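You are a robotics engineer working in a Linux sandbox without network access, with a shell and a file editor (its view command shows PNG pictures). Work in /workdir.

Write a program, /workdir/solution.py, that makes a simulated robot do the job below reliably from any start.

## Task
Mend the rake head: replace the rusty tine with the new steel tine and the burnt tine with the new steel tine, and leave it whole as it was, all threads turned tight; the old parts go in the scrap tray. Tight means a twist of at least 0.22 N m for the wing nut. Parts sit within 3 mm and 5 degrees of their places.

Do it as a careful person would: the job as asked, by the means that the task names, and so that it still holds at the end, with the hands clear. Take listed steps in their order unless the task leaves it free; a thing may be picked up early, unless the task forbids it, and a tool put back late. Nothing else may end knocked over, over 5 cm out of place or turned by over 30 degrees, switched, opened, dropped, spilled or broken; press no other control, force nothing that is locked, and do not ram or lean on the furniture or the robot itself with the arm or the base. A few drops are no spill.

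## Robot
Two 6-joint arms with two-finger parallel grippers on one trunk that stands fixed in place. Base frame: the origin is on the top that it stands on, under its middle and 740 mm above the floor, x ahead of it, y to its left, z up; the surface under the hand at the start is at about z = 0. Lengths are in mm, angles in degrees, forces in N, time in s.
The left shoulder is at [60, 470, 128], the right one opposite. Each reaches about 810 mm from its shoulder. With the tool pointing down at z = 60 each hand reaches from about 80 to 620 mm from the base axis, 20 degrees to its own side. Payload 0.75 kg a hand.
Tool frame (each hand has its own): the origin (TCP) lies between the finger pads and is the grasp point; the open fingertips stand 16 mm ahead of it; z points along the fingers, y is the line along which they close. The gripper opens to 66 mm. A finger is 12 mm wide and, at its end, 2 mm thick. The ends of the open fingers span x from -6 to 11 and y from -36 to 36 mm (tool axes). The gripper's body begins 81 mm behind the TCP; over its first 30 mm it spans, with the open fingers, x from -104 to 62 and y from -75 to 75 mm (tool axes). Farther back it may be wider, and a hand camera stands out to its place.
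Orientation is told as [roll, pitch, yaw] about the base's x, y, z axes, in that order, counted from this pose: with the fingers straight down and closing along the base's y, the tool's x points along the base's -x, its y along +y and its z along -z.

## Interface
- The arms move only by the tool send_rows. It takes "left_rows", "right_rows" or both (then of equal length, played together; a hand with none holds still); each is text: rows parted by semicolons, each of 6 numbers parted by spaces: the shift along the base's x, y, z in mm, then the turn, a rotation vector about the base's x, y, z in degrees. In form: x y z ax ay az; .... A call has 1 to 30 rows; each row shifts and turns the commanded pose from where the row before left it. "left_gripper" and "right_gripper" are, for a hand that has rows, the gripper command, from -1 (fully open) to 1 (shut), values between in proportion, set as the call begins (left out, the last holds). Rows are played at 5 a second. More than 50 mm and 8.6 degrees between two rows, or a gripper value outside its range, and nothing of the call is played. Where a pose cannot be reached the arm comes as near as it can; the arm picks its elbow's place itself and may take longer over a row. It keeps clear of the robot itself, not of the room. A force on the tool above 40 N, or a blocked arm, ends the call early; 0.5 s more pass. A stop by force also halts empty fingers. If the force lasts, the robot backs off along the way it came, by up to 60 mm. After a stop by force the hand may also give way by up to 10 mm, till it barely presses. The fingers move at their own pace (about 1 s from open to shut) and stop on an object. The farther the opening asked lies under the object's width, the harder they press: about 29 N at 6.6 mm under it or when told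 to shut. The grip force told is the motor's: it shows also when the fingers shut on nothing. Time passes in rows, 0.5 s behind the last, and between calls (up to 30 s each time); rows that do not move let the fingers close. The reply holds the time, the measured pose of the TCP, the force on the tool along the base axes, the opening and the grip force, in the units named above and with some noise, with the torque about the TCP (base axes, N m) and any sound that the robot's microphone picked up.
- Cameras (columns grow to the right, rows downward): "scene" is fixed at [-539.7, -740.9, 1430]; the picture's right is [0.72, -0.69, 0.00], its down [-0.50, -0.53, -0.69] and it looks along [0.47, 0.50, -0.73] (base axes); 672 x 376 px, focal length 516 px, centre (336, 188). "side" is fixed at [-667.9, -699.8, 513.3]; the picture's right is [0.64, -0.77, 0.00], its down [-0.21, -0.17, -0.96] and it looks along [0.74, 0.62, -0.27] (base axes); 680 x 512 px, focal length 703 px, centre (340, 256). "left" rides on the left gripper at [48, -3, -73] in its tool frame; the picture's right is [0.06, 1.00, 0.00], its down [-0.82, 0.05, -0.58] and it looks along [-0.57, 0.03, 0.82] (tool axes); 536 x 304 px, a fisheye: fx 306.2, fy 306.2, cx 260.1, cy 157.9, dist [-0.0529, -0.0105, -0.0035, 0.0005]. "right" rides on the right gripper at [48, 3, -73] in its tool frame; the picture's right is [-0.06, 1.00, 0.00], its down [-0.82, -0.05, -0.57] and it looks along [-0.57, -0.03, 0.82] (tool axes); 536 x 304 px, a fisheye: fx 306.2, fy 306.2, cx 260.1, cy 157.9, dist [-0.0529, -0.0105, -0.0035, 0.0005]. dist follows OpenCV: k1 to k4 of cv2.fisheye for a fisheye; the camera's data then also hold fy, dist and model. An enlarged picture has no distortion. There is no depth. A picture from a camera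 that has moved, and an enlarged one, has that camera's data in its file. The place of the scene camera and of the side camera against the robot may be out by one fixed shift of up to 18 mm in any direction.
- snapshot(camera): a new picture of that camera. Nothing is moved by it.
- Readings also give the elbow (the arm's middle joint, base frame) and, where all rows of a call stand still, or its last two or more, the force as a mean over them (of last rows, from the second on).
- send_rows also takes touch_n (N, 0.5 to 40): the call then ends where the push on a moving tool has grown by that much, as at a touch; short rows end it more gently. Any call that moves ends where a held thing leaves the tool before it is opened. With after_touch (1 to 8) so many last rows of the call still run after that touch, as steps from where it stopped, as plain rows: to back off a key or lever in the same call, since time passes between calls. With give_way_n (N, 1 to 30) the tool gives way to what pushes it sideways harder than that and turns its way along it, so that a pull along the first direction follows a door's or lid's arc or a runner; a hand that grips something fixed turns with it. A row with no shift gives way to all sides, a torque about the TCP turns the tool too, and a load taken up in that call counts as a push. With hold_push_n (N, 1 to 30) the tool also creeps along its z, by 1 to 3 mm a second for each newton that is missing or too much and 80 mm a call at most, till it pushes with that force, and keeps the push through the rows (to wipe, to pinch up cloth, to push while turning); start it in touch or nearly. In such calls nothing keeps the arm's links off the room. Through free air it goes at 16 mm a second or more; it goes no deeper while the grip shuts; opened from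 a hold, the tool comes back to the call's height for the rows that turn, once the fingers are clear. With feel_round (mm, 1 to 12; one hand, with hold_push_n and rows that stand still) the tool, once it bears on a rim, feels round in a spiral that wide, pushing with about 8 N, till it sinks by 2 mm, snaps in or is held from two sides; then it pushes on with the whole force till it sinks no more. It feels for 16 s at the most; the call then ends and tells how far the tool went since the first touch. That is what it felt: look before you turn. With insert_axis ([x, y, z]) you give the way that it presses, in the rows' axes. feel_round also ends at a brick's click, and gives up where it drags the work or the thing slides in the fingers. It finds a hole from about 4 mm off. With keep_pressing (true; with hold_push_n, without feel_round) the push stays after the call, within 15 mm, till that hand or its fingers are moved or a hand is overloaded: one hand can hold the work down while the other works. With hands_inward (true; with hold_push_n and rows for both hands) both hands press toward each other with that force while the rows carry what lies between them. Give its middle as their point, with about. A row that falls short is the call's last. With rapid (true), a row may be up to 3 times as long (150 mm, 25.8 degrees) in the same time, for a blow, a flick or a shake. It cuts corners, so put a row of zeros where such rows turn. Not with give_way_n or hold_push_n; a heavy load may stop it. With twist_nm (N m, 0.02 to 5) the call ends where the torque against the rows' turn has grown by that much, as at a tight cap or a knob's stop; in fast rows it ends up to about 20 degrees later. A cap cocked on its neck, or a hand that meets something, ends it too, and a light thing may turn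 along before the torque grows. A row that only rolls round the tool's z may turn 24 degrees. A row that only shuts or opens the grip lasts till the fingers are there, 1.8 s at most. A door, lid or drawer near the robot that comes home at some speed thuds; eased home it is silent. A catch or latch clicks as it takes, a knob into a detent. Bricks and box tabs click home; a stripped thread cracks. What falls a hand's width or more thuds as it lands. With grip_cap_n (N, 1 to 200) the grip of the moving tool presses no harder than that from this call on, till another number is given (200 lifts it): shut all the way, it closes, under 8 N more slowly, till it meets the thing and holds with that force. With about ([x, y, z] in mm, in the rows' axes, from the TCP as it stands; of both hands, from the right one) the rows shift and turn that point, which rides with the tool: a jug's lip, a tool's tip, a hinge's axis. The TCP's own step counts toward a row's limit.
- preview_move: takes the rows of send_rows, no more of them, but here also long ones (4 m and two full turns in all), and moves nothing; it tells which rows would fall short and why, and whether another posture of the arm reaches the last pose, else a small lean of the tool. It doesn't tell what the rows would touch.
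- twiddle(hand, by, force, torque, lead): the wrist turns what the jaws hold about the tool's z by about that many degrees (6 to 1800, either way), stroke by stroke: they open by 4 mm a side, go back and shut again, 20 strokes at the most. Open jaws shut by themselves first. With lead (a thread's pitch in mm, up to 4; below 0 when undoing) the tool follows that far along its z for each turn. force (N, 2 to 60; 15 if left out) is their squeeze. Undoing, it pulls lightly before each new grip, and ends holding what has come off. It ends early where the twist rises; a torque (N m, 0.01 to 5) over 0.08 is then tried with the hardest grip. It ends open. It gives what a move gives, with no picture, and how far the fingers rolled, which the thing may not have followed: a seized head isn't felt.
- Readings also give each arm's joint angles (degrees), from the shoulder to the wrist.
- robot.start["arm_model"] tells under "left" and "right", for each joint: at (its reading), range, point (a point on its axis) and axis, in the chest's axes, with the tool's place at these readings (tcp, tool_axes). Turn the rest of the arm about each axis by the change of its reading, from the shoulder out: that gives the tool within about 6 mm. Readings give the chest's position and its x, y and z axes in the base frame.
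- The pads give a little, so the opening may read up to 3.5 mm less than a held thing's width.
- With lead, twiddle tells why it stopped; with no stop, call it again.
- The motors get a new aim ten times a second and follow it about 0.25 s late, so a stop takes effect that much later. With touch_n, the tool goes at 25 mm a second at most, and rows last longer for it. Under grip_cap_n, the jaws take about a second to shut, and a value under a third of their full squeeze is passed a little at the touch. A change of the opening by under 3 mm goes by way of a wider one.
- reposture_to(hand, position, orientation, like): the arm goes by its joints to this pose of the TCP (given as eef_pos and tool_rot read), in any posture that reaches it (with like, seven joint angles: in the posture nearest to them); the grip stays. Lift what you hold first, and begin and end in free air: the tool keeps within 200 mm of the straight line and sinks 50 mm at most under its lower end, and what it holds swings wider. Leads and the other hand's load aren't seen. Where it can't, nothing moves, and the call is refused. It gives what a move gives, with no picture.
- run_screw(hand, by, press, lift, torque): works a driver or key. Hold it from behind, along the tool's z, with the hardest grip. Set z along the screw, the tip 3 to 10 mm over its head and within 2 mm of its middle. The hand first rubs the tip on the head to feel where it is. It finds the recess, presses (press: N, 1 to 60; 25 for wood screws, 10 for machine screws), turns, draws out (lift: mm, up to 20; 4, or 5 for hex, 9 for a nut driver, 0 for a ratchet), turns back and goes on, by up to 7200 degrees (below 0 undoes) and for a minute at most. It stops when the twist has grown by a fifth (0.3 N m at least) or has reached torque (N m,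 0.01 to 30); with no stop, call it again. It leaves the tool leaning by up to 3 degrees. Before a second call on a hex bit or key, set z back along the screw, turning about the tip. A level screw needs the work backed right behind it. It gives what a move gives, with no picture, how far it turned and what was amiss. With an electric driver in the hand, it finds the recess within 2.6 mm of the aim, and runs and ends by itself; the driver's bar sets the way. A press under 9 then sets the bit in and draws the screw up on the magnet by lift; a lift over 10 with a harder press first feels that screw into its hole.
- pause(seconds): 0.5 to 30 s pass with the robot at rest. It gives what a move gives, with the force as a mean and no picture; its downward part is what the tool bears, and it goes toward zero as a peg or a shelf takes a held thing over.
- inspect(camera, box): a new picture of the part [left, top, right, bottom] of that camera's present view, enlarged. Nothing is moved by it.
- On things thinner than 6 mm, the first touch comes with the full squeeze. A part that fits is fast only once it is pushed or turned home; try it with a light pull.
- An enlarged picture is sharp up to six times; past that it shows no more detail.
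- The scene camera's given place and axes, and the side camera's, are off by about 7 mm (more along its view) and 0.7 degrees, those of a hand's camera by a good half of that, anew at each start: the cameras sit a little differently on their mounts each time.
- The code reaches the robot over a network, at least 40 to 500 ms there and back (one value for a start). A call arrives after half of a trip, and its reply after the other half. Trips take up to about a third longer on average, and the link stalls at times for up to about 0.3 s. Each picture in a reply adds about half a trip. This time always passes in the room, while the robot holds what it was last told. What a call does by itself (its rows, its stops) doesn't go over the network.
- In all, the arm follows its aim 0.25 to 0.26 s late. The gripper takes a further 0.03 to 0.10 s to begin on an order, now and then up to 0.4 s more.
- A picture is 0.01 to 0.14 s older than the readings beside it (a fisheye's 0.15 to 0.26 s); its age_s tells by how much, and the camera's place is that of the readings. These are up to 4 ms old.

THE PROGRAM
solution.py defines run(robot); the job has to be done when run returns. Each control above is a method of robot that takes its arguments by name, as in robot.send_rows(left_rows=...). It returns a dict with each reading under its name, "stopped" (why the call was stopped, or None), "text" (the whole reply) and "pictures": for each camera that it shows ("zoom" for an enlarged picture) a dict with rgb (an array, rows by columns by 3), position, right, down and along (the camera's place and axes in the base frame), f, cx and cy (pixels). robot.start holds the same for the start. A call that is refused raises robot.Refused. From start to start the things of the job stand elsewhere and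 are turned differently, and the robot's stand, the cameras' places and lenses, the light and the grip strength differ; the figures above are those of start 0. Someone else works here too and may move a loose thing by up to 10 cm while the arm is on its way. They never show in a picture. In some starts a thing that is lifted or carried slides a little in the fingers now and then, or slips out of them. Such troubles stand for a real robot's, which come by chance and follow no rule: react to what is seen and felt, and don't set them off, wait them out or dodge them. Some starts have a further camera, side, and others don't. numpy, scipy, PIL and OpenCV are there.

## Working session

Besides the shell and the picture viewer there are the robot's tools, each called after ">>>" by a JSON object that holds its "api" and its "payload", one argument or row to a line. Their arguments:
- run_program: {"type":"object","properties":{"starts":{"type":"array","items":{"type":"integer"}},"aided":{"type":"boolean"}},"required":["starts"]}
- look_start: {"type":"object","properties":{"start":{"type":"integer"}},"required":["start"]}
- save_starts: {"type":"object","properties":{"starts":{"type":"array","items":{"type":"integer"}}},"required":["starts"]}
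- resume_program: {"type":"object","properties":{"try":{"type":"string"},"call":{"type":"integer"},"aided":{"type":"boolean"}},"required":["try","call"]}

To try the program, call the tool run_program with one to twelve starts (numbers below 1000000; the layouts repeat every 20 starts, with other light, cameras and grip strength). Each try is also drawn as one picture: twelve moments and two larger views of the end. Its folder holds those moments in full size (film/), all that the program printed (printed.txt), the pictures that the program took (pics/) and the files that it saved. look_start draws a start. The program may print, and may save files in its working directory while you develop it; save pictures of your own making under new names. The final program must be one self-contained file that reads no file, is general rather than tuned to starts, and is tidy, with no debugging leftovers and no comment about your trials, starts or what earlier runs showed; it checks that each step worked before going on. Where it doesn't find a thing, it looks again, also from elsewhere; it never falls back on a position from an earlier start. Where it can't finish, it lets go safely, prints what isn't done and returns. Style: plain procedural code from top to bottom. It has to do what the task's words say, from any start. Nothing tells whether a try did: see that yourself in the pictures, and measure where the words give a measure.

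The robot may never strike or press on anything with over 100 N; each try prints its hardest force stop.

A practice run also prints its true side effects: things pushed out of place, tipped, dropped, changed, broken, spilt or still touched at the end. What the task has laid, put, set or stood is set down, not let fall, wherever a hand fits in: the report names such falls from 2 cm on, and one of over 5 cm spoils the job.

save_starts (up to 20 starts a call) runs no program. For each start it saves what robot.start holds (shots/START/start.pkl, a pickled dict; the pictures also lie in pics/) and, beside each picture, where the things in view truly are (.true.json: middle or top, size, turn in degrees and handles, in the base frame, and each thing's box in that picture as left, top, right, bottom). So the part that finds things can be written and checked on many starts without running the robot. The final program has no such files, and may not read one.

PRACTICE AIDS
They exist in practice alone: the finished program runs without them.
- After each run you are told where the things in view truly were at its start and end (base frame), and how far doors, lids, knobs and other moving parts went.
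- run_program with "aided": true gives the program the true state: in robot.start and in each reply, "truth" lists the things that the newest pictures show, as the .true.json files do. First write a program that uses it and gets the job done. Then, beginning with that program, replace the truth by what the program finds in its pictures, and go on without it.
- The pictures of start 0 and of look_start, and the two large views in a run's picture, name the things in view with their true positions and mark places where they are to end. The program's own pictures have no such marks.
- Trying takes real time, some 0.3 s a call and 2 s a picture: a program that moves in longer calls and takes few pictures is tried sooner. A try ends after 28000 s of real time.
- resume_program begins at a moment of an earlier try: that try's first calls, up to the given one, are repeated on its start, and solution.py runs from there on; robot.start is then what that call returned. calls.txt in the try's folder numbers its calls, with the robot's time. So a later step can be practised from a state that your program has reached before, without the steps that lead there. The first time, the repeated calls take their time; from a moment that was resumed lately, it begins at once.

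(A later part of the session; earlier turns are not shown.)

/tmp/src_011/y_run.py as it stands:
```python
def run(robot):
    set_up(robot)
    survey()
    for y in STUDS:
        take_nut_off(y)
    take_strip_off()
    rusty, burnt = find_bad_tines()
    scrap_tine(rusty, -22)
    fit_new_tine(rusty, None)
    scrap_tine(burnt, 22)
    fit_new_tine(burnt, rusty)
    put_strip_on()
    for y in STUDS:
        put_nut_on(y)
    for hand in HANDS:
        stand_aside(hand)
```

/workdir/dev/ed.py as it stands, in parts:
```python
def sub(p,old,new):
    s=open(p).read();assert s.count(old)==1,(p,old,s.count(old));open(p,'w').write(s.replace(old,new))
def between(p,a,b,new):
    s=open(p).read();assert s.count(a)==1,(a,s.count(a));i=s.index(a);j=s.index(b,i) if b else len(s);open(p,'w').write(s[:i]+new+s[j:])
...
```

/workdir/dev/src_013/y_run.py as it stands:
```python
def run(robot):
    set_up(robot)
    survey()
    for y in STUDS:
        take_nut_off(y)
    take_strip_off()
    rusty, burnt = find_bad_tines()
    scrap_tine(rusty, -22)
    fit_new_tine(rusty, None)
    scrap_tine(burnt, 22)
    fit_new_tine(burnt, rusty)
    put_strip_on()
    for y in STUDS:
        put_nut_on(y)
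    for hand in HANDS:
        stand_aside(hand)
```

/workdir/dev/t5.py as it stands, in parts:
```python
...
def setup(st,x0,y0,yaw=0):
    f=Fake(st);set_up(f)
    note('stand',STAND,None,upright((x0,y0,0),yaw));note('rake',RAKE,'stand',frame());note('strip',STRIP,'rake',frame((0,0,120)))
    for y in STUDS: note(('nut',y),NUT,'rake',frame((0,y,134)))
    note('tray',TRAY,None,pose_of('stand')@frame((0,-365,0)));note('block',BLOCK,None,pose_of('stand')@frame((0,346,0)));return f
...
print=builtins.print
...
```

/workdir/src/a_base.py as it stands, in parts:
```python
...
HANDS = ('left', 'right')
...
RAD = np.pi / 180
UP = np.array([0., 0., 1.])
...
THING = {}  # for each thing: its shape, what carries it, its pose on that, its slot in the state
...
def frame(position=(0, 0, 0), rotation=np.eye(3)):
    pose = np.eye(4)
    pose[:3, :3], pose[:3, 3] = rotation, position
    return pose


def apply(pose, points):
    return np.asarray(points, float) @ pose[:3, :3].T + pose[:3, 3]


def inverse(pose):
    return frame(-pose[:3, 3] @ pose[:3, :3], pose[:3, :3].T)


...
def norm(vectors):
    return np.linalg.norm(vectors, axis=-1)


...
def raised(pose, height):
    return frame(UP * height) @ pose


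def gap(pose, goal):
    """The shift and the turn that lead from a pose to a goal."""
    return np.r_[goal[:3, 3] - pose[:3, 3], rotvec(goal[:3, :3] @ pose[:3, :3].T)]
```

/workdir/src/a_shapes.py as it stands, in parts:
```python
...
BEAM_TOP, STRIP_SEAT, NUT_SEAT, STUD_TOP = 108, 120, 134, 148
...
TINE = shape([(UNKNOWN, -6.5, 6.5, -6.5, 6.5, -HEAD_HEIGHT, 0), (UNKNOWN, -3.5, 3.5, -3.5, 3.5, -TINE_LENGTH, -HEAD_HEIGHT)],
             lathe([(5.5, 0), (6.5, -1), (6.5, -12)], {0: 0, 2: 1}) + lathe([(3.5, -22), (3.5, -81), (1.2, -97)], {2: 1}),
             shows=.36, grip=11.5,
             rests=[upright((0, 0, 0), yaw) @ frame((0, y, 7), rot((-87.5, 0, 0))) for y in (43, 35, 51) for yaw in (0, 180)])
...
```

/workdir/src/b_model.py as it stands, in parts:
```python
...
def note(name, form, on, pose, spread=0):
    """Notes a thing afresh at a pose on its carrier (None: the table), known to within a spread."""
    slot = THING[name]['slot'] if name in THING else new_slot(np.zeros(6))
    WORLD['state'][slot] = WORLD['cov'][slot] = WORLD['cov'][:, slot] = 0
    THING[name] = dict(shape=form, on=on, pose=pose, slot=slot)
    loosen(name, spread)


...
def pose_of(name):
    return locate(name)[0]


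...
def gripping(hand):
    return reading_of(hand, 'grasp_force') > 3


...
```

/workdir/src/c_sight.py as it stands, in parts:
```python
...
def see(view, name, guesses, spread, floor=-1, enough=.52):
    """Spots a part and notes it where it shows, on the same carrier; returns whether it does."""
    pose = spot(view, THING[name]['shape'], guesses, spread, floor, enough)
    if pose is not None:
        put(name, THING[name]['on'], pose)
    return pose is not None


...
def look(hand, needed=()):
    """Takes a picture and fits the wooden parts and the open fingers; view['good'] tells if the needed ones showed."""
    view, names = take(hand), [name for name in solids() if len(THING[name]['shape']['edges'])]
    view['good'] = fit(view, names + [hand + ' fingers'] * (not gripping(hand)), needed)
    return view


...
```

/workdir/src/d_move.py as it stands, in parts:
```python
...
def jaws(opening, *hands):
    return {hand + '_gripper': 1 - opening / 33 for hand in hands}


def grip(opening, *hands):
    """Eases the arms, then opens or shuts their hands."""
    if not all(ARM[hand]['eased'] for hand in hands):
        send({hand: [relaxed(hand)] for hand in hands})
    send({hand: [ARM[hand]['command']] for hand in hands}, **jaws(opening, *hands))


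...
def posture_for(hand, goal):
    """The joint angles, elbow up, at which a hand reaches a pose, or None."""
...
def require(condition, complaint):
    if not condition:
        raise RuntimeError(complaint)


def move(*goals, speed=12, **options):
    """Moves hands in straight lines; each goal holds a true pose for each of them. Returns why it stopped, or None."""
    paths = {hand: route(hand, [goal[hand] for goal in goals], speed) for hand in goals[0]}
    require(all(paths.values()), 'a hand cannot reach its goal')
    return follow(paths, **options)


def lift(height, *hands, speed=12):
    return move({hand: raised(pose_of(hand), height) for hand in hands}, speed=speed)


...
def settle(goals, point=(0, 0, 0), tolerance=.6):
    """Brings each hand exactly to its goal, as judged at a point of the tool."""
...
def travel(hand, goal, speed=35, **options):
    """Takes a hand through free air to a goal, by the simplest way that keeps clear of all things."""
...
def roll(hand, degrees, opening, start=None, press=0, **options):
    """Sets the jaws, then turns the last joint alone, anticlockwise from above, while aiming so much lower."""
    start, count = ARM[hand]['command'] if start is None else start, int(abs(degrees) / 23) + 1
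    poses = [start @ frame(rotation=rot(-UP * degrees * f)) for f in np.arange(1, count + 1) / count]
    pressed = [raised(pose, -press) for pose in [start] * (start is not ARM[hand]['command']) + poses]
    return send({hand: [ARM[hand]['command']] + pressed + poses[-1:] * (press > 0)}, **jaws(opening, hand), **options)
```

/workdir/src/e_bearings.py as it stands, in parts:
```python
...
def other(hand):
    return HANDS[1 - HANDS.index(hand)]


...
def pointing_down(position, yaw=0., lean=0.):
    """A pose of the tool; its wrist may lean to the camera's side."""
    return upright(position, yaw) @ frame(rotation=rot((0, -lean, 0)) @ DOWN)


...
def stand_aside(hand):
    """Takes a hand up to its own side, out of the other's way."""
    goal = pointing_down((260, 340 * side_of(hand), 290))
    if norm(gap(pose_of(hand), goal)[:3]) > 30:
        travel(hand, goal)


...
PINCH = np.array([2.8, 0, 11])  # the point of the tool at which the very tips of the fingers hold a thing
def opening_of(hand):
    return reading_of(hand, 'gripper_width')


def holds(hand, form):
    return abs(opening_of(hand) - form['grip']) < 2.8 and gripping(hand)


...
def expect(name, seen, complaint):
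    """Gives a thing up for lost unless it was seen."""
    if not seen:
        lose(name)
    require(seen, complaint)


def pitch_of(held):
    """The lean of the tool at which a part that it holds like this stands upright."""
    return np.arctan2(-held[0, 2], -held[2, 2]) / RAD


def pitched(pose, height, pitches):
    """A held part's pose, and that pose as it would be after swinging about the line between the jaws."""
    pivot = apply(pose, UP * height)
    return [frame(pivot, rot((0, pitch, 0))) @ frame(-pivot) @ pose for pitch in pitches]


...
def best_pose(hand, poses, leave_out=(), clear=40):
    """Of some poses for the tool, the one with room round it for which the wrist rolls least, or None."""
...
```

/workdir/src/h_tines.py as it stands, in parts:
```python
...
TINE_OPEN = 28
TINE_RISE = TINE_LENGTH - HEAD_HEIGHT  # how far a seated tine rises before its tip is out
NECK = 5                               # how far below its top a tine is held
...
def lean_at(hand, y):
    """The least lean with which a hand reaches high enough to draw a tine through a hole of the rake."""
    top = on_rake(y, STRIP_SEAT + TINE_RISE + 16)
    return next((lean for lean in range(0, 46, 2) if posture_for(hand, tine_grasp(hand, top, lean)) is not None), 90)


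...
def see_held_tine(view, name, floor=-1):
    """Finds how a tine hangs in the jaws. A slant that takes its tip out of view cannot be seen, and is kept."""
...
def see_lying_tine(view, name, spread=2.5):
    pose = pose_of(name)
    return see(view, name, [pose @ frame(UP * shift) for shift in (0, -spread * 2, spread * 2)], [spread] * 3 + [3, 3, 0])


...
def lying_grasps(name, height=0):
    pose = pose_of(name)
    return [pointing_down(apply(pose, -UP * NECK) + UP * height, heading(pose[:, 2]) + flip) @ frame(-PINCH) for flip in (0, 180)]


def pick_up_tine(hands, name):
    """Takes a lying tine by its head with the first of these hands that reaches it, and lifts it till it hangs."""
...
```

```bash
cd /workdir; cat src/h_tines.py src/y_run.py; cat dev/build.sh dev/ed.py
```

```text
# ---------------------------------------------------------------- the tines

TINE_OPEN = 28
TINE_RISE = TINE_LENGTH - HEAD_HEIGHT  # how far a seated tine rises before its tip is out
NECK = 5                               # how far below its top a tine is held
BLOCK_HEADS = [(x, y, 127) for x in (-25, 25) for y in (-28, 28)]
BLOCK_TOP = 72


def tine_yaw(hand):
    """The heading with the fingers on either side of the row of studs, and the camera toward the shoulder."""
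    return yaw_of(pose_of('rake')) - 90 * side_of(hand)


def tine_grasp(hand, head, lean):
    return pointing_down(head - UP * (5.5 - lean / 16), tine_yaw(hand), lean) @ frame(-PINCH)


def lean_at(hand, y):
    """The least lean with which a hand reaches high enough to draw a tine through a hole of the rake."""
    top = on_rake(y, STRIP_SEAT + TINE_RISE + 16)
    return next((lean for lean in range(0, 46, 2) if posture_for(hand, tine_grasp(hand, top, lean)) is not None), 90)


def head_colours():
    """The colour of each tine's head, from the picture that sees it from most nearly above."""
    best = {y: (0, None) for y in TINE_HOLES}
    disc = np.array([[(x, y, 0) for x in range(-3, 4)] for y in range(-3, 4)])
    for hand in HANDS:
        view = look_down_on(hand, on_rake(100 * side_of(hand), 0), 250)
        for y in TINE_HOLES:
            pixels = project(view, on_rake(y, STRIP_SEAT) + disc)
            steepness = unit(view['pose'][:3, 3] - on_rake(y, STRIP_SEAT))[2]
            if (pixels > 0).all() and (pixels < view['size'] - 1).all() and steepness > best[y][0]:
                best[y] = steepness, np.median(sample(view['rgb'], pixels), (0, 1))
    return {y: colour for y, (_, colour) in best.items() if colour is not None}


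def find_bad_tines():
    """Notes the rusty tine and the burnt one; returns their holes."""
    colours = head_colours()
    brightness = {y: colour.mean() for y, colour in colours.items()}
    redness = {y: chroma(colour) @ (1, -1) for y, colour in colours.items()}
    burnt = min(colours, key=brightness.get)
    rusty = max((y for y in colours if y != burnt), key=redness.get)
    require(brightness[burnt] < .7 * np.median(list(brightness.values()))
            and redness[rusty] > np.median(list(redness.values())) + .25, 'the bad tines cannot be told from the good')
    note('rusty tine', TINE, 'rake', frame((0, rusty, STRIP_SEAT)))
    note('burnt tine', TINE, 'rake', frame((0, burnt, STRIP_SEAT)))
    return rusty, burnt


def see_held_tine(view, name, floor=-1):
    """Finds how a tine hangs in the jaws. A slant that takes its tip out of view cannot be seen, and is kept."""
    hand, before = view['hand'], THING[name]['pose']
    guesses = [pose_of(hand) @ pose for pose in pitched(before, -NECK, np.arange(-16, 25, 8) - pitch_of(before))]
    require(holds(hand, TINE) and see(view, name, guesses, [1.2, .4, 1.8, .8, 2.5, 0], floor, 1), 'a tine does not show in the jaws')
    held = THING[name]['pose']
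    if 20 < pitch_of(held) < pitch_of(before):
        THING[name]['pose'] = pitched(held, -NECK, [pitch_of(before) - pitch_of(held)])[0]


def see_standing_tine(view, name):
    """A tine may lean in the block; in the rake it stands true and tells the filter where that is."""
    if whereabouts(name) == 'rake':
        return anchor(view, name, TINE, (0, 0, 0), BEAM_TOP - 1)
    return see(view, name, [pose_of(name)], [2, 2, 0, 2.5, 2.5, 0], BLOCK_TOP)


def see_lying_tine(view, name, spread=2.5):
    pose = pose_of(name)
    return see(view, name, [pose @ frame(UP * shift) for shift in (0, -spread * 2, spread * 2)], [spread] * 3 + [3, 3, 0])


def find_tine(name):
    if whereabouts(name) == 'lost':
        find_again(name, [('rake', [frame((0, y, STRIP_SEAT))], BEAM_TOP - 1) for y in TINE_HOLES]
                   + [('block', [frame(head)], BLOCK_TOP) for head in BLOCK_HEADS])


def choose_new_tine(hand, name):
    """Notes one of the tines that stand in the block."""
    loosen('block', [2, 2, 0, 0, 0, 1])
    view = look_down_on(hand, pose_of('block')[:3, 3], 235)
    if view['share'].get('block', 0) < .45:
        require(any(find_block(view) for view in views_round(pose_of('block')[:3, 3])), 'the new tines are not to be seen')
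        view = look_down_on(hand, pose_of('block')[:3, 3], 235)
    pose = spot(view, TINE, [pose_of('block') @ frame(head) for head in BLOCK_HEADS], [2.5, 2.5, 0, 2.5, 2.5, 0], BLOCK_TOP)
    require(pose is not None, 'there is no new tine in the block')
    note(name, TINE, 'block', inverse(pose_of('block')) @ pose)


def draw_tine(hand, name, lean):
    """Grips the head of a standing tine and draws it straight up out of its hole."""
    require(lean < 90, 'a tine is out of reach')
    grasp, in_rake = lambda: tine_grasp(hand, pose_of(name)[:3, 3], lean), whereabouts(name) == 'rake'
    stand_aside(other(hand))
    travel(hand, raised(grasp(), 45), **jaws(TINE_OPEN, hand))
    seen = see_standing_tine(look(hand), name)
    settle({hand: raised(grasp(), 18)}, PINCH, 1.2)
    expect(name, see_standing_tine(look(hand), name) or seen, 'a tine is not where it was')
    require(not move({hand: grasp()}, speed=6, free=True), 'a hand met something at a tine')
    settle({hand: grasp()}, PINCH, .8)
    grip(0, hand)
    expect(name, holds(hand, TINE), 'the jaws missed a tine')
    note(name, TINE, hand, inverse(grasp()) @ upright(pose_of(name)[:3, 3], tine_yaw(hand)))
    goal = raised(pose_of(hand), TINE_RISE + 14 if in_rake else 55)
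    move({hand: goal}, speed=7)
    require(holds(hand, TINE) and pose_of(hand)[2, 3] > goal[2, 3] - 8, 'a tine does not come out')
    if in_rake:
        loosen('rake', [.5, .5, .05, 0, 0, .1])
        move({hand: frame(pose_of('rake')[:3, 0] * -70) @ goal})


def lying_grasps(name, height=0):
    pose = pose_of(name)
    return [pointing_down(apply(pose, -UP * NECK) + UP * height, heading(pose[:, 2]) + flip) @ frame(-PINCH) for flip in (0, 180)]


def pick_up_tine(hands, name):
    """Takes a lying tine by its head with the first of these hands that reaches it, and lifts it till it hangs."""
    grasps = [(hand, grasp) for hand in hands if (grasp := best_pose(hand, lying_grasps(name), [name], 110)) is not None]
    require(grasps, 'a tine is out of reach')
    hand, first = grasps[0]
    grasp = lambda height=0: min(lying_grasps(name, height), key=lambda pose: norm(gap(first, pose)[3:]))
    stand_aside(other(hand))
    travel(hand, grasp(60), **jaws(TINE_OPEN, hand))
    for height in (22, 0):
        expect(name, see_lying_tine(look(hand), name), 'a tine is not where it lay')
        settle({hand: grasp(height)}, PINCH, 1)
    held = inverse(grasp()) @ pose_of(name)
    grip(0, hand)
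    expect(name, holds(hand, TINE), 'the jaws missed a tine')
    note(name, TINE, hand, frame(apply(held, -UP * NECK) - UP * NECK, DOWN))
    lift(110, hand, speed=10)
    see_held_tine(look(hand), name)


def arc_down(name, place):
    """The upright tool's poses in which a tine, its tip on a surface, turns in the jaws till it lies along a place's x."""
    held, length = THING[name]['pose'], TINE_LENGTH - NECK
    way = -1 if pitch_of(held) < -10 else 1
    return [place @ frame((length * np.sin(slant) - 52 * way, 0, length * np.cos(slant)), DOWN) @ frame(-apply(held, -UP * NECK))
            for slant in np.linspace(pitch_of(held), 86 * way, 9) * RAD]


def bring_tine_over(hand, name, places, leave_out=()):
    """Takes the tine in the hand to the best of some places for laying it down; returns that and a picture from there."""
    ends = [raised(arc_down(name, place)[-1], 110) for place in places]
    end = best_pose(hand, ends, leave_out)
    require(end is not None, 'there is no way to lay a tine down')
    place = next(place for place, pose in zip(places, ends) if pose is end)
    travel(hand, raised(arc_down(name, place)[0], 55))
    view = look(hand)
    see_held_tine(view, name)
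    return place, view


def lay_tine_down(hand, name, place):
    """Stands the tine's tip on the surface, lowers its head and lets go; returns a picture from above."""
    arc = arc_down(name, place)
    require(not move({hand: raised(arc[0], 12)}, free=True), 'a tine was stopped on its way')
    move({hand: raised(arc[0], -press_depth(hand))}, speed=3)
    offset = np.clip(pose_of(hand)[2, 3] - arc[0][2, 3], -4, 6) - 1
    move(*[{hand: raised(pose, offset)} for pose in arc[1:]], speed=7)
    require(holds(hand, TINE), 'a tine has left the jaws')
    head = apply(pose_of(name), -UP * NECK)
    way = np.sign((head - place[:3, 3]) @ place[:3, 0])
    grip(TINE_OPEN, hand)
    put(name, None, frame((*head[:2], place[2, 3] + 6.7), place[:3, :3] @ rot((0, 87.5 * way, 0))) @ frame(UP * NECK))
    lift(60, hand)
    return look_down_on(hand, place[:3, 3], 200)


def lay_tine_aside(hand, name):
    place = parking_place(hand, np.array([100., 0, 0]))
    place = bring_tine_over(hand, name, [upright(place, yaw) for yaw in (90, -90)])[0]
    expect(name, see_lying_tine(lay_tine_down(hand, name, place), name, 4), 'a tine does not lie where it was put')


def fetch_tine(hand, name, lean):
    """Gets a tine into a hand from wherever it is."""
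    if whereabouts(name) in ('rake', 'block'):
        draw_tine(hand, name, lean_at(hand, THING[name]['pose'][1, 3]) if whereabouts(name) == 'rake' else lean)
    if whereabouts(name) == 'table':
        pick_up_tine([hand, other(hand)], name)
    if whereabouts(name) == other(hand):
        lay_tine_aside(other(hand), name)
        pick_up_tine([hand], name)


def see_tray():
    """Finds the tray anew; if it is not where it was thought to be, a second look from right above it follows."""
    for _ in range(2):
        before = pose_of('tray')[:3, 3]
        require(any(map(find_tray, views_round(before))), 'the scrap tray is not to be seen')
        if norm(pose_of('tray')[:3, 3] - before) < 15:
            break


def tray_in_place(view, least):
    rim = [(x, y, 16) for x in range(-64, 65, 4) for y in range(-68, 69, 4) if max(abs(x), abs(y) - 4) > 52]
    return share_in(view, RED, apply(pose_of('tray'), rim)) > least


def in_tray(name):
    ends = apply(inverse(pose_of('tray')) @ pose_of(name), [(0, 0, 0), (0, 0, -TINE_LENGTH)])
    return whereabouts(name) in ('table', 'tray') and np.abs(ends[:, :2]).max() < 80 and ends[:, 2].max() < 30


def scrap_tine(name, aside):
    """Lays an old tine in the scrap tray, so far aside from its middle."""
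    see_tray()
    find_tine(name)
    if not in_tray(name):
        hand = nearest_hand(pose_of('tray')[:3, 3])
        fetch_tine(hand, name, 0)
        see_held_tine(look(hand), name)
        places = [pose_of('tray') @ upright((aside, 0, TRAY_FLOOR), yaw) for yaw in (90, -90)]
        place, view = bring_tine_over(hand, name, places, ['tray'])
        require(tray_in_place(view, .88), 'the scrap tray is not where it was')
        view = lay_tine_down(hand, name, place)
        expect(name, tray_in_place(view, .7) and see_lying_tine(view, name, 4) and in_tray(name), 'an old tine does not lie in the tray')
    put(name, 'tray', pose_of(name))


def insert_tine(hand, name, y):
    """Threads the tine in the hand through a hole of the rake, seats it and lets go."""
    at = lambda x, rise: {hand: carried_to(hand, name, upright(apply(pose_of('rake'), (x, y, STRIP_SEAT + rise)), tine_yaw(hand)))}
    tip = lambda: apply(THING[name]['pose'], -UP * TINE_LENGTH)
    stand_aside(other(hand))
    travel(hand, at(-55, TINE_RISE + 13)[hand])
    see_held_tine(look(hand), name)
    for _ in range(4):
        require(not move(at(-11, TINE_RISE + 12), free=True), 'a new tine was stopped on its way')
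        look(hand)
        view = take(hand, apply(pose_of(name), -UP * 40), 200)
        see_held_tine(view, name)
        require(anchor(view, 'rake', BEAM_HOLE, (0, y, BEAM_TOP)), 'the empty hole does not show')
        settle(at(0, TINE_RISE + 5), tip(), .6)
        move(at(0, TINE_RISE - 9 - press_depth(hand)), speed=3)
        see_held_tine(take(hand, apply(pose_of(name), -UP * 40), 200), name, BEAM_TOP)
        sunk = apply(pose_of(hand), tip()) - on_rake(y, BEAM_TOP)
        if sunk[2] < -5 and norm(sunk[:2]) < 4:
            break
        lift(25, hand, speed=6)
    else:
        require(False, 'a new tine does not go into its hole')
    move(at(0, -press_depth(hand)), speed=7)
    require(holds(hand, TINE) and pose_of(name)[2, 3] < on_rake(y, STRIP_SEAT + 8)[2], 'a new tine does not go home')
    grip(TINE_OPEN, hand)
    note(name, TINE, 'rake', frame((0, y, STRIP_SEAT)))
    lift(45, hand)
    expect(name, see_standing_tine(look(hand), name), 'a new tine does not show in its hole')


def fit_tine(hand, name, y):
    """Puts a new tine into a hole of the rake."""
    if name not in THING:
        choose_new_tine(hand, name)
    find_tine(name)
    if whereabouts(name) != 'rake' or THING[name]['pose'][1, 3] != y:
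        fetch_tine(hand, name, lean_at(hand, y))
        insert_tine(hand, name, y)


# ---------------------------------------------------------------- the job

def lower_and_release(hand):
    """Puts whatever a hand has got hold of in an unknown way down on the table."""
    place = parking_place(hand, pose_of(hand)[:3, 3])
    tool = best_pose(hand, [pointing_down(place + UP * 20, yaw) for yaw in range(0, 360, 30)], clear=110)
    require(tool is not None, 'there is no room to put a part down')
    travel(hand, raised(tool, 110))
    move({hand: tool}, speed=5, touch_n=15)
    grip(66, hand)


def regain_footing():
    """After a trouble: notes what has left the jaws, lets go of what is not being carried, and backs off."""
    if 'left end' in THING and not all(holds(hand, STRIP_END) for hand in HANDS):
        note('strip', STRIP, None, carried_strip())
        lose('strip')
        for hand in HANDS:
            if holds(hand, STRIP_END):
                move({hand: raised(pose_of(hand), STRIP_GRIP - pose_of(hand)[2, 3])}, speed=5, touch_n=12)
        let_go_of_strip()
    for hand in HANDS:
        unsettle(hand, 2)
        for name in carried_by(hand):
            if not holds(hand, THING[name]['shape']):
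                if opening_of(hand) > 3:
                    lower_and_release(hand)
                lose(name)
        if not carried_by(hand):
            grip(np.clip(opening_of(hand) + 16, TINE_OPEN, 66), hand)
        if 'left end' not in THING and pose_of(hand)[2, 3] < 185:
            lift(35, hand, speed=7)


def attempt(step, *arguments):
    """Runs a step; after a trouble it is taken up again from the state that things are in then."""
    for tries in range(6):
        try:
            if tries:
                regain_footing()
            return step(*arguments)
        except Exception as trouble:
            complaint = str(trouble)
            print('trouble:', complaint)
    raise RuntimeError(complaint)


def empty_hands():
    regain_footing()
    if 'left end' in THING:
        lay_strip_down()
    for hand in HANDS:
        for name in carried_by(hand):
            (park_nut if THING[name]['shape'] is NUT else lay_tine_aside)(hand, name)


def withdraw():
    grip(66, *HANDS)
    for hand in HANDS:
        stand_aside(hand)


def mend(to_do):
    """Does the job, and strikes each of its stages off the list when that is done."""
    attempt(survey)
    for y in STUDS:
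        attempt(take_nut_off, y)
    attempt(take_strip_off)
    rusty, burnt = attempt(find_bad_tines)
    hand = nearest_hand(pose_of('block')[:3, 3])

    attempt(scrap_tine, 'rusty tine', 22)
    attempt(fit_tine, hand, 'first new tine', rusty)
    to_do.pop(0)

    attempt(scrap_tine, 'burnt tine', -22)
    if lean_at(hand, burnt) <= 14:
        attempt(fit_tine, hand, 'second new tine', burnt)
    else:  # the hand at the block is too far from this hole, so the other one passes the first tine on
        attempt(fit_tine, other(hand), 'first new tine', burnt)
        attempt(fit_tine, hand, 'second new tine', rusty)
    to_do.pop(0)

    attempt(put_strip_on)
    to_do.pop(0)
    for y in STUDS:
        attempt(put_nut_on, y)
    to_do.pop(0)


def run(robot):
    to_do = ['replacing the rusty tine', 'replacing the burnt tine', 'putting the keeper strip back', 'tightening the wing nuts']
    set_up(robot)
    with suppress(RuntimeError):
        mend(to_do)
    with suppress(RuntimeError):
        attempt(empty_hands)
    with suppress(RuntimeError):
        attempt(withdraw)
    print('Not done: %s.' % ', '.join(to_do) if to_do else 'The rake head is mended.')
#!/bin/bash
# build.sh final | build.sh dev [resume.pkl|-] [extra.py]
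cd /workdir
cat src/[a-y]*.py > solution.py
if [ "$1" != final ]; then
  if [ -n "$2" ] && [ "$2" != - ]; then echo -e "\nRESUME = '$(realpath $2)'" >> solution.py; else echo -e "\nRESUME = None" >> solution.py; fi
  echo "TOP = '$(cat dev/top.txt)'.split()" >> solution.py
  [ -n "$3" ] && cat $3 >> solution.py
  cat dev/harness.py >> solution.py
fi
python3 -m py_compile solution.py && wc -l solution.py
def sub(p,old,new):
    s=open(p).read();assert s.count(old)==1,(p,old,s.count(old));open(p,'w').write(s.replace(old,new))
def between(p,a,b,new):
    s=open(p).read();assert s.count(a)==1,(a,s.count(a));i=s.index(a);j=s.index(b,i) if b else len(s);open(p,'w').write(s[:i]+new+s[j:])
S,M,C,D,E,F,G,H,Y=['/workdir/src/'+n+'.py' for n in 'a_shapes b_model c_sight d_move e_bearings f_nuts g_strip h_tines y_run'.split()]
```

```bash
cd /workdir; cat dev/harness.py dev/x_hang.py; cat dev/t5.py; cat dev/off.py
```

```text
# ======================= development harness =======================
import os, pickle, time, traceback, functools
np.set_printoptions(suppress=True, linewidth=220, precision=2)
_T = open('trace.txt', 'w', buffering=1); _D = dict(depth=0, calls=0, log=[], step=0, skip=0, t0=time.time(), pic=0)
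def _f(v):
    if isinstance(v, np.ndarray) and v.shape == (4, 4): return '<%.1f %.1f %.1f y%.1f t%.1f>' % (*v[:3, 3], yaw_of(v), min(tilt_of(v), 180 - tilt_of(v)))
    if isinstance(v, dict): return 'view%s' % v.get('n', '') if 'rgb' in v else ' '.join(k[0] + _f(x) for k, x in v.items())
    if isinstance(v, float): return '%.2f' % v
    if isinstance(v, (list, tuple)): return '[%s]' % ','.join(map(_f, v)) if len(v) < 8 else '[%d]' % len(v)
    return str(v)[:90]
def tr(*a): _T.write('%4d ' % _D['calls'] + ' ' * _D['depth'] + ' '.join(x if isinstance(x, str) else _f(x) for x in a) + '\n')
class _Proxy:
    def __init__(s, r): s.r = r; s.start = r.start; s.Refused = r.Refused
    def __getattr__(s, n):
        def f(**k):
            r = getattr(s.r, n)(**k); _D['calls'] += 1
            _D['log'].append(dict(name=n, args=k, n=_D['calls'], r={a: b for a, b in r.items() if a not in ('pictures',)}))
            if r.get('stopped'): tr('STOP', r['stopped'][:110])
            for key in r:
                if 'sound' in key or 'heard' in key or 'microphone' in key: tr('SOUND', key, str(r[key]))
            return r
        return f
def _overlay(v, form=None, T=None, col=(255, 0, 255)):
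    im = v.get('im')
    if im is None: im = v['im'] = cv2.resize(v['rgb'].clip(0, 255).astype(np.uint8), None, fx=v['sc'], fy=v['sc'], interpolation=cv2.INTER_CUBIC)
    def dot(p, col): q = np.round((p + .5) * v['sc'] - .5).astype(int).clip(-9, 9999); cv2.rectangle(im, tuple(q.tolist()), tuple(q.tolist()), col, -1)
    if form is None:
        for n, (local, normal, seen, found, reach) in v.get('matches', {}).items():
            px = project(v, apply(pose_of(n), local))
            for p, f, e in zip(px, found, np.abs(((seen - px) * normal).sum(1))): dot(p, (0, 255, 0) if f and e < 1.5 else (255, 255, 0) if f else (255, 0, 0))
    else:
        c = form['contour']; P = apply(T, c[:, :3]); f = (c[:, 6:9] @ T[:3, :3].T * unit(v['pose'][:3, 3] - P)).sum(1)
        for p in project(v, P[(f > c[:, 9]) & (f < c[:, 10])]): dot(p, col)
    cv2.imwrite('v%04d.jpg' % v['n'], im[..., ::-1], [1, 88])
_SH = ('STAND', 'RAKE', 'STRIP', 'STRIP_END', 'NUT', 'TINE', 'BLOCK', 'TRAY', 'HAND', 'TRUNK', 'STUD', 'STRIP_HOLE', 'BEAM_HOLE')
for _n in _SH: globals()[_n]['label'] = _n
def _state(): return dict(world={k: v for k, v in WORLD.items() if k != 'robot'}, arm=ARM, thing=THING)
def _wrap(name, after=None, quiet=False):
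    f = globals().get(name)
    if f is None: return
    def g(*a, **k):
        if not quiet: tr(name, *a, *['%s=%s' % (x, _f(y)) for x, y in k.items()])
        pre = pose_of(a[0]['hand']) if name == 'fit' else None
        _D['depth'] += 1
        try: r = f(*a, **k)
        finally: _D['depth'] -= 1
        if after: after(r, a, k, pre)
        return r
    g.__name__ = name; globals()[name] = g
def _a_take(r, a, k, pre):
    r['n'] = _D['calls']; r['sc'] = 2 if r['dist'] is not None else 1
    pickle.dump(dict(_state(), view=dict(r, rgb=r['rgb'].astype(np.uint8))), open('s%04d.pkl' % r['n'], 'wb'))
def _a_fit(r, a, k, pre):
    v = a[0]; tr('fit', v, r, gap(pre, pose_of(v['hand'])), ' '.join('%s %.2f' % (n, s) for n, s in v['share'].items())); _overlay(v)
def _a_pin(r, a, k, pre): _D.setdefault('pins', []).append((float(r[0]), r[1], a[2]))
def _a_spot(r, a, k, pre):
    pins = _D.pop('pins', []); best = max(pins, key=lambda p: p[0])
    tr('spot', a[0], a[1]['label'], 'FOUND' if r is not None else 'NONE', '%.2f of %d' % (best[0], len(pins)), best[1], 'shift', (inverse(best[2]) @ best[1])[:3, 3], rotvec((inverse(best[2]) @ best[1])[:3, :3]))
    _overlay(a[0], a[1], best[1], (255, 0, 255) if r is not None else (0, 0, 255))
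def _a_see(r, a, k, pre):
    p = THING[a[1]]['pose']
    if r and THING[a[1]]['on'] in HANDS: tr('  held', p[:3, 3], rotvec(p[:3, :3] @ DOWN), 'pitch %.1f' % pitch_of(p))
def print(*a):
    import builtins, sys
    tr('PRINT', ' '.join(map(str, a))); builtins.print(_D['calls'], *a)
    e = sys.exc_info()[1]
    if e is not None and not isinstance(e, RuntimeError): tr(traceback.format_exc())
    elif e is not None: tr('   in', ' > '.join('%s:%d' % (f.name, f.lineno) for f in traceback.extract_tb(e.__traceback__) if f.name != 'g'))
def _hs(h): return 'F%s Tz%.2f w%.1f' % (np.array(reading_of(h, 'force')), reading_of(h, 'wrist_torque')[2], reading_of(h, 'gripper_width'))
def _a_go(r, a, k, pre):
    goals = {a[0]: a[1]} if isinstance(a[0], str) else [x for x in a if isinstance(x, dict)][-1]
    for h, goal in goals.items(): tr(' = off', gap(goal, pose_of(h)), _hs(h))
def _a_follow(r, a, k, pre):
    _D['log'][-1]['follow'] = {h: dict(err=p[-1] - true_angles(h), lag=lag_of(h), fric=friction(h, ARM[h]['angles']), free=k.get('free'), n=len(p)) for h, p in a[0].items()}
_wrap('take', _a_take, True); _wrap('fit', _a_fit, True); _wrap('pinpoint', _a_pin, True); _wrap('spot', _a_spot, True); _wrap('see', _a_see, True); _wrap('share_in', lambda r, a, k, pre: tr('share_in', a[0], a[1], float(r)), True); _wrap('follow', _a_follow, True)
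for _n in ('move', 'settle', 'travel'): _wrap(_n, _a_go)
_wrap('roll', lambda r, a, k, pre: tr('roll', _f(a[1]), pose_of(a[0]), _hs(a[0])), True)
_wrap('grip', lambda r, a, k, pre: [tr('grip', _f(a[0]), pose_of(h), _hs(h)) for h in a[1:]], True)
_wrap('head_colours', lambda r, a, k, pre: tr('colours', ' '.join('%d:%.0f/%.2f' % (y, c.mean(), chroma(c) @ (1, -1)) for y, c in r.items())), True)
for _n in 'regain_footing find_again unscrew lift_nut park_nut pick_up_nut slip_nut_over run_down tighten pick_up_strip lay_strip_down draw_tine pick_up_tine lay_tine_down insert_tine see_tray'.split(): _wrap(_n)
_wrap('stroke', lambda r, a, k, pre: tr('  nut height %.2f' % nut_height(a[1])), True)
_wrap('search', lambda r, a, k, pre: tr('search', a[1], r if r is not None else 'None'), True)
def _top(name):
    f = globals().get(name)
    if f is None: return
    def g(*a, **k):
        if _D['depth']: return f(*a, **k)
        _D['step'] += 1
        if _D['step'] <= _D['skip']: return _D['results'][_D['step']]
        tr('==== step', _D['step'], a[0].__name__, *a[1:], 'clock %.0f' % WORLD['reading']['clock'], 'real %.0f' % (time.time() - _D['t0'])); _D['depth'] += 1
        try: r = f(*a, **k)
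        finally: _D['depth'] -= 1
        _D.setdefault('results', {})[_D['step']] = r
        pickle.dump(dict(_state(), step=_D['step'], calls=_D['calls'], results=_D['results']), open('ck%02d_%d.pkl' % (_D['step'], _D['calls']), 'wb'))
        return r
    globals()[name] = g
for _n in TOP: _top(_n)
_run, _set_up = run, set_up
def set_up(robot):
    if RESUME is None: return _set_up(robot)
    c = pickle.load(open(RESUME, 'rb')); WORLD.update(c['world'], robot=robot); ARM.update(c['arm']); THING.update(c['thing'])
    _D.update(skip=c['step'], calls=c['calls'], results=c['results'])
    for n, t in THING.items():
        if 'label' in t['shape']: t['shape'] = globals()[t['shape']['label']]
def run(robot):
    try:
        _run(_Proxy(robot))
        if 'extra' in globals(): extra()
    except Exception:
        tr(traceback.format_exc()); print(traceback.format_exc().splitlines()[-1])
    finally:
        tr('END real %.0f' % (time.time() - _D['t0'])); pickle.dump(_D['log'], open('log.pkl', 'wb'))

def _truth(tag):
    look('left')
    for t in _D['log'][-1]['r'].get('truth', []):
        if 'tine' in t['name'] and abs(t['centre'][2] - 72) > 2 and abs(t['centre'][2] - 79) > 1: tr('TRUTH', tag, str({k: v for k, v in t.items() if k in ('centre', 'yaw', 'tilt')}), pose_of('left'), _hs('left'))
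def _exp():
    h, n = 'left', 'first new tine'
    choose_new_tine(h, n); draw_tine(h, n, 0); see_held_tine(look(h), n)
    lay_tine_aside(h, n); _truth('laid')
    try: pick_up_tine([h], n)
    except RuntimeError as e: tr('ERR', str(e))
    _truth('picked')
    for cap in (8, 4, 2.5, 1.5, 1):
        r = send({h: [ARM[h]['command']] * 6}, grip_cap_n=cap); tr('cap', str(cap), str(reading_of(h, 'grasp_force'))); _truth('cap')
        r = send({h: [ARM[h]['command']] * 3}, grip_cap_n=200); _truth('firm')
    travel(h, pointing_down((150, 150, 230), -90)); see_held_tine(look(h), n)
    grip(28, h); regain_footing(); _truth('dropped'); find_tine(n); tr('found', pose_of(n))
    pick_up_tine([h], n); _truth('picked')
def mend(to_do):
    attempt(survey); _exp()
# kinematic dry run: perfect robot, perfect sight, to catch plain errors and planning failures
from off import *
import off,traceback
g=off.__dict__
class Fake:
    def __init__(s,st): s.start=pickle.load(open(f'/workdir/shots/{st}/start.pkl','rb'));s.r=dict(s.start);s.n=0;s.rows=0;s.tw=0
    def send_rows(s,**k):
      r=dict(s.r,stopped=None);s.n+=1
      for h in HANDS:
        if h+'_rows' not in k: continue
        T=ARM[h]['command'].copy();q=ARM[h]['angles'];c=q
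        for row in k[h+'_rows'].split(';'):
            v=np.array(row.split(),float);s.rows+=1
            assert norm(v[:3])<=50 and (norm(v[3:])<=8.6 or (norm(v[3:])<=24 and norm(np.cross(unit(v[3:]),T[:3,2]))<.01)),v
            T=frame(T[:3,3]+v[:3],rot(v[3:])@T[:3,:3]);c=angles_for(h,T,c);assert c is not None and (c>ARM[h]['limits'][:,0]).all() and (c<ARM[h]['limits'][:,1]).all(),c
            aim=c-[0,-.3,.5,0,-1.7,.3];band=np.array([.25,.8,.5,.1,.3,.2]);q=np.clip(q,aim-band,aim+band)
        T=kinematics(h,q)[0]
        r[h+'_eef_pos']=T[:3,3];r[h+'_tool_rot']=Rotation.from_matrix(T[:3,:3]@DOWN).as_euler('xyz',degrees=True);r[h+'_joint angles']=np.insert(q,2,0)
        if h+'_gripper' in k:
            w=33*(1-k[h+'_gripper']);o=s.r[h+'_gripper_width'];r[h+'_gripper_width']=w if w>1 else {54:37.5,46:28.5,28:12}.get(round(o),o);r[h+'_grasp_force']=0 if w>1 else 29
        if 'twist_nm' in k:
            s.tw+=1
            if s.tw%4==0: r['stopped']='the torque grew'
        r[h+'_wrist_torque']=[0,0,.1 if 'twist_nm' in k else .5]
      s.r=r;return r
def setup(st,x0,y0,yaw=0):
    f=Fake(st);set_up(f)
    note('stand',STAND,None,upright((x0,y0,0),yaw));note('rake',RAKE,'stand',frame());note('strip',STRIP,'rake',frame((0,0,120)))
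    for y in STUDS: note(('nut',y),NUT,'rake',frame((0,y,134)))
    note('tray',TRAY,None,pose_of('stand')@frame((0,-365,0)));note('block',BLOCK,None,pose_of('stand')@frame((0,346,0)));return f
def fake_view(h,*a,**k): return dict(hand=h,good=True,share={'block':1},pose=pose_of(h+' camera'))
g.update(take=fake_view,look=fake_view,pinpoint=lambda v,f,start,*a,**k:(.6,start),anchor=lambda *a,**k:True,find_tray=lambda *a,**k:True,fit=lambda *a,**k:True,share_in=lambda *a:1.,survey=lambda:[travel(h,pointing_down((190,220*side_of(h),315))) for h in HANDS],set_up=lambda r:None)
def hc():
    for h in HANDS: look_down_on(h,on_rake(100*side_of(h),0),250)
    return {y:np.array({-20:[150,80,40],-100:[30,30,30]}.get(y,[120,120,120]),float) for y in TINE_HOLES}
g['head_colours']=hc
_sht=see_held_tine
def sht(view,name,floor=-1):
    pass
g['see_held_tine']=sht
def pr(*a):
    print(*a); e=sys.exc_info()[1]
    if e is not None:
        import builtins; builtins.print(''.join(traceback.format_exc().splitlines(True)[-14:])); raise SystemExit
import builtins
print=builtins.print
g['print']=pr
PL=[];_pn=park_nut
def pn(h,n): _pn(h,n);PL.append(pose_of(n)[:2,3].round().tolist())
g['park_nut']=pn
_rd=run_down
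def rd(h,n):
    r=_rd(h,n);note(n,NUT,'rake',frame((0,n[1],NUT_SEAT)));return r
g['run_down']=rd
if __name__=='__main__':
  for st,x0,y0 in [(0,310,100),(4,310,0),(5,260,100),(6,260,50),(7,310,150),(11,260,0),(14,260,150)][int(sys.argv[1]):int(sys.argv[2])]:
    f=setup(st,x0,y0);t=time.time()
    print(x0,y0);PL.clear()
    try: off.run(f);print('ok',f.n,f.rows,round(time.time()-t),PL)
    except SystemExit: pass
"offline helpers: load the program's parts and old pictures"
import sys,glob,json,pickle,types,time
for _f in sorted(glob.glob('/workdir/src/[a-y]*.py')): exec(compile(open(_f).read(),_f,'exec'))
np.set_printoptions(suppress=True,linewidth=200,precision=2)
def loadpic(f):
    c=json.load(open(f[:-4]+'.json'));c['rgb']=cv2.imread(f)[...,::-1].copy();return c
def begin(st):
    s=pickle.load(open(f'/workdir/shots/{st}/start.pkl','rb'));set_up(types.SimpleNamespace(start=s));return s
def oldpics(d):
    L=pickle.load(open(d+'/log.pkl','rb'));fs=[f for f in sorted(glob.glob(d+'/pics/*.png')) if '000_' not in f]
    E=[e for e in L if e['r']['pics']];assert len(E)==len(fs),(len(E),len(fs))
    return [(f,e['args'].get('camera'),e['last']) for f,e in zip(fs,E)]
def oldview(f,h,r):
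    WORLD['reading']=r;set_read_pose(h,read_pose(r,h),np.array(r[h+'_joint angles'])[JOINTS]);return view_of(h,loadpic(f))
def ortho(v,T,z,half,step=.1,gain=1.3):
    g=np.arange(-half,half+1e-6,step);P=np.stack(np.broadcast_arrays(g[:,None],g[None,:],z),-1)
    im=(sample(v['rgb'],project(v,apply(T,P)))*gain).clip(0,255).astype(np.uint8).copy()
    for k in range(-int(half)//5*5,int(half)+1,5):
        i=int(round((k+half)/step))
        if 0<=i<len(g): im[i,::6]=(255,255,0) if k else (255,0,0);im[::6,i]=(255,255,0) if k else (255,0,0)
    return im
def overlay(v,sc=1,names=None):
    im=cv2.resize(v['rgb'].clip(0,255).astype(np.uint8),None,fx=sc,fy=sc,interpolation=cv2.INTER_CUBIC)
    for n,(local,normal,seen,found,reach) in v.get('matches',{}).items():
        px=project(v,apply(pose_of(n),local));e=np.abs(((seen-px)*normal).sum(1))
        for p,f,ee in zip(px,found,e):
            q=np.round((p+.5)*sc-.5).astype(int)
            cv2.rectangle(im,tuple(q.tolist()),tuple((q+(sc>1 or v['dist'] is None)).tolist()),(0,255,0) if f and ee<1.5 else (255,255,0) if f else (255,0,0),-1)
    return im
def sheet(ims,cols,out,labels=None):
    h=max(i.shape[0] for i in ims);w=max(i.shape[1] for i in ims);W=np.zeros((h*((len(ims)+cols-1)//cols),w*cols,3),np.uint8)
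    for k,i in enumerate(ims):
        i=i.copy()
        if labels: cv2.putText(i,str(labels[k]),(2,12),0,.42,(255,255,0),1,cv2.LINE_AA)
        W[k//cols*h:k//cols*h+i.shape[0],k%cols*w:k%cols*w+i.shape[1]]=i
    cv2.imwrite('/workdir/pics/'+out,W[...,::-1])
def contour_on(im,v,name,col=(255,255,0),sc=1):
    T=pose_of(name);c=THING[name]['shape']['contour'];P=apply(T,c[:,:3]);f=(c[:,6:9]@T[:3,:3].T*unit(v['pose'][:3,3]-P)).sum(1)
    for p in project(v,P[(f>c[:,9])&(f<c[:,10])]):
        q=np.round((p+.5)*sc-.5).astype(int);cv2.rectangle(im,tuple(q.tolist()),tuple((q+1).tolist()),col,-1)
    return im
def snap(run,n):
    s=pickle.load(open(f'/workdir/runs/{run}/s{n:04d}.pkl','rb'));WORLD.update(s['world']);ARM.clear();ARM.update(s['arm']);THING.clear();THING.update(s['thing'])
    v=s['view'];v['rgb']=v['rgb'].astype(np.float32);return v
def show(items,cols=2,sc=.85,out='a.png'):
    ims=[cv2.imread('/workdir/runs/%s/v%04d.jpg'%(r,n))[...,::-1] for r,n in items]
    sheet([cv2.resize(i,None,fx=sc,fy=sc,interpolation=cv2.INTER_AREA) for i in ims],cols,out,['%s %d'%i for i in items])
```

```bash
cd /workdir/dev && cat > e1.py <<'EOF'
from ed import *
sub(D,"poses[-1:] * (press > 0)","poses[-1:] * int(press > 0)")
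sub(Y,"                if opening_of(hand) > 3:\n","                if gripping(hand) and opening_of(hand) > 3:\n")
between(H,"def see_held_tine","def see_standing_tine",'''def see_held_tine(view, name, floor=-1):
    """Finds how a tine hangs in the jaws. A slant that takes its tip out of view cannot be seen, and is kept."""
    hand, before = view['hand'], THING[name]['pose']
    swings = [*np.arange(-16, 25, 8) - pitch_of(before)] + [0] * int(not -20 < pitch_of(before) < 45)
    guesses = [pose_of(hand) @ pose for pose in pitched(before, -NECK, swings)]
    require(holds(hand, TINE) and see(view, name, guesses, [1.2, .4, 1.8, .8, 2.5, 0], floor, 1), 'a tine does not show in the jaws')
    held = THING[name]['pose']
    if 20 < pitch_of(held) < pitch_of(before):
        THING[name]['pose'] = pitched(held, -NECK, [pitch_of(before) - pitch_of(held)])[0]


''')
between(H,"def pick_up_tine","def arc_down",'''def pick_up_tine(hands, name):
    """Takes a lying tine by its head with the first of these hands that reaches it."""
    grasps = [(hand, grasp) for hand in hands if (grasp := best_pose(hand, lying_grasps(name), [name], 110)) is not None]
    require(grasps, 'a tine is out of reach')
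    hand, first = grasps[0]
    grasp = lambda height: min(lying_grasps(name, height), key=lambda pose: norm(gap(first, pose)[3:]))
    stand_aside(other(hand))
    travel(hand, grasp(60), **jaws(TINE_OPEN, hand))
    for height in (24, 7):
        expect(name, see_lying_tine(look(hand), name), 'a tine is not where it lay')
        settle({hand: grasp(height)}, PINCH, 1)
    move({hand: grasp(1)}, speed=3)
    held = inverse(grasp(1)) @ pose_of(name)
    grip(0, hand)
    expect(name, holds(hand, TINE), 'the jaws missed a tine')
    note(name, TINE, hand, held)
    lift(110, hand, speed=10)
    see_held_tine(look(hand), name)


def straighten_tine(hand, name, lean):
    """Pushes a tine's shaft against the side of the beam, till it has turned in the jaws and is upright at this lean."""
    held = THING[name]['pose']
    slant, pivot = np.clip(pitch_of(held) - lean, -35, 35), apply(held, -UP * NECK)
    ways = [[pose_of('rake') @ pointing_down((side * away, y, BEAM_TOP + 38), 90 - 90 * side * np.sign(slant), lean + more) @ frame(-pivot)
             for away, more in ((115, slant), (25, slant), (22, 0), (60, 0))] for y in (100, -100, 60, -60) for side in (-1, 1)]
    ways = [way for way in ways if all(posture_for(hand, raised(pose, 20)) is not None for pose in way)]
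    start = best_pose(hand, [way[0] for way in ways])
    require(start is not None, 'there is no way to set a tine straight')
    travel(hand, start)
    move(*[{hand: pose} for pose in next(way for way in ways if way[0] is start)[1:]], speed=7)
    THING[name]['pose'] = pitched(held, -NECK, [lean - pitch_of(held)])[0]
    lift(50, hand)
    see_held_tine(look(hand), name)


''')
sub(H,"for slant in np.linspace(pitch_of(held), 86 * way, 9) * RAD]","for slant in np.linspace(np.clip(pitch_of(held), -86, 86), 86 * way, 9) * RAD]")
sub(H,'''    stand_aside(other(hand))
    travel(hand, at(-55, TINE_RISE + 13)[hand])
''','''    stand_aside(other(hand))
    if pitch_of(THING[name]['pose']) > 22 or posture_for(hand, at(0, TINE_RISE + 13)[hand]) is None:
        straighten_tine(hand, name, lean_at(hand, y) + 2)
    travel(hand, at(-55, TINE_RISE + 13)[hand])
''')
EOF
python3 e1.py && cat > t18.py <<'EOF'
from t5 import *
for st,x0,y0 in [(0,310,100),(4,310,0),(5,260,100),(6,260,50),(7,310,150),(11,260,0),(14,260,150)]:
    setup(st,x0,y0);print(x0,y0,[(h,y,lean_at(h,y)) for h in HANDS for y in (-20,-100)])
EOF
python3 t18.py; (timeout 550 python3 t5.py 0 4 > /tmp/a.txt 2>&1 & timeout 550 python3 t5.py 4 7 > /tmp/b.txt 2>&1; wait); cat /tmp/a.txt /tmp/b.txt
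```

```text
310 100 [('left', -20, 0), ('left', -100, 6), ('right', -20, 24), ('right', -100, 6)]
310 0 [('left', -20, 10), ('left', -100, 30), ('right', -20, 0), ('right', -100, 0)]
260 100 [('left', -20, 0), ('left', -100, 0), ('right', -20, 20), ('right', -100, 0)]
260 50 [('left', -20, 0), ('left', -100, 12), ('right', -20, 6), ('right', -100, 0)]
310 150 [('left', -20, 0), ('left', -100, 0), ('right', -20, 38), ('right', -100, 18)]
260 0 [('left', -20, 4), ('left', -100, 24), ('right', -20, 0), ('right', -100, 0)]
260 150 [('left', -20, 0), ('left', -100, 0), ('right', -20, 32), ('right', -100, 12)]
310 100
The rake head is mended.
ok 315 2471 13 [[105.0, -145.0], [105.0, 155.0], [120.0, 245.0]]
310 0
The rake head is mended.
ok 330 2556 17 [[120.0, -235.0], [105.0, 155.0], [120.0, 245.0]]
260 100
The rake head is mended.
ok 316 2485 16 [[60.0, -160.0], [60.0, 170.0], [75.0, 245.0]]
260 50
The rake head is mended.
ok 314 2470 14 [[60.0, -160.0], [60.0, 170.0], [75.0, 245.0]]
310 150
The rake head is mended.
ok 314 2488 15 [[105.0, -145.0], [105.0, 155.0], [120.0, 245.0]]
260 0
The rake head is mended.
ok 327 2555 18 [[60.0, -160.0], [60.0, 170.0], [75.0, 245.0]]
260 150
The rake head is mended.
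ok 312 2489 18 [[60.0, -160.0], [60.0, 170.0], [75.0, 245.0]]
```

```bash
cd /workdir && dev/build.sh dev && cat dev/top.txt
```

```text
2172 solution.py
attempt
```

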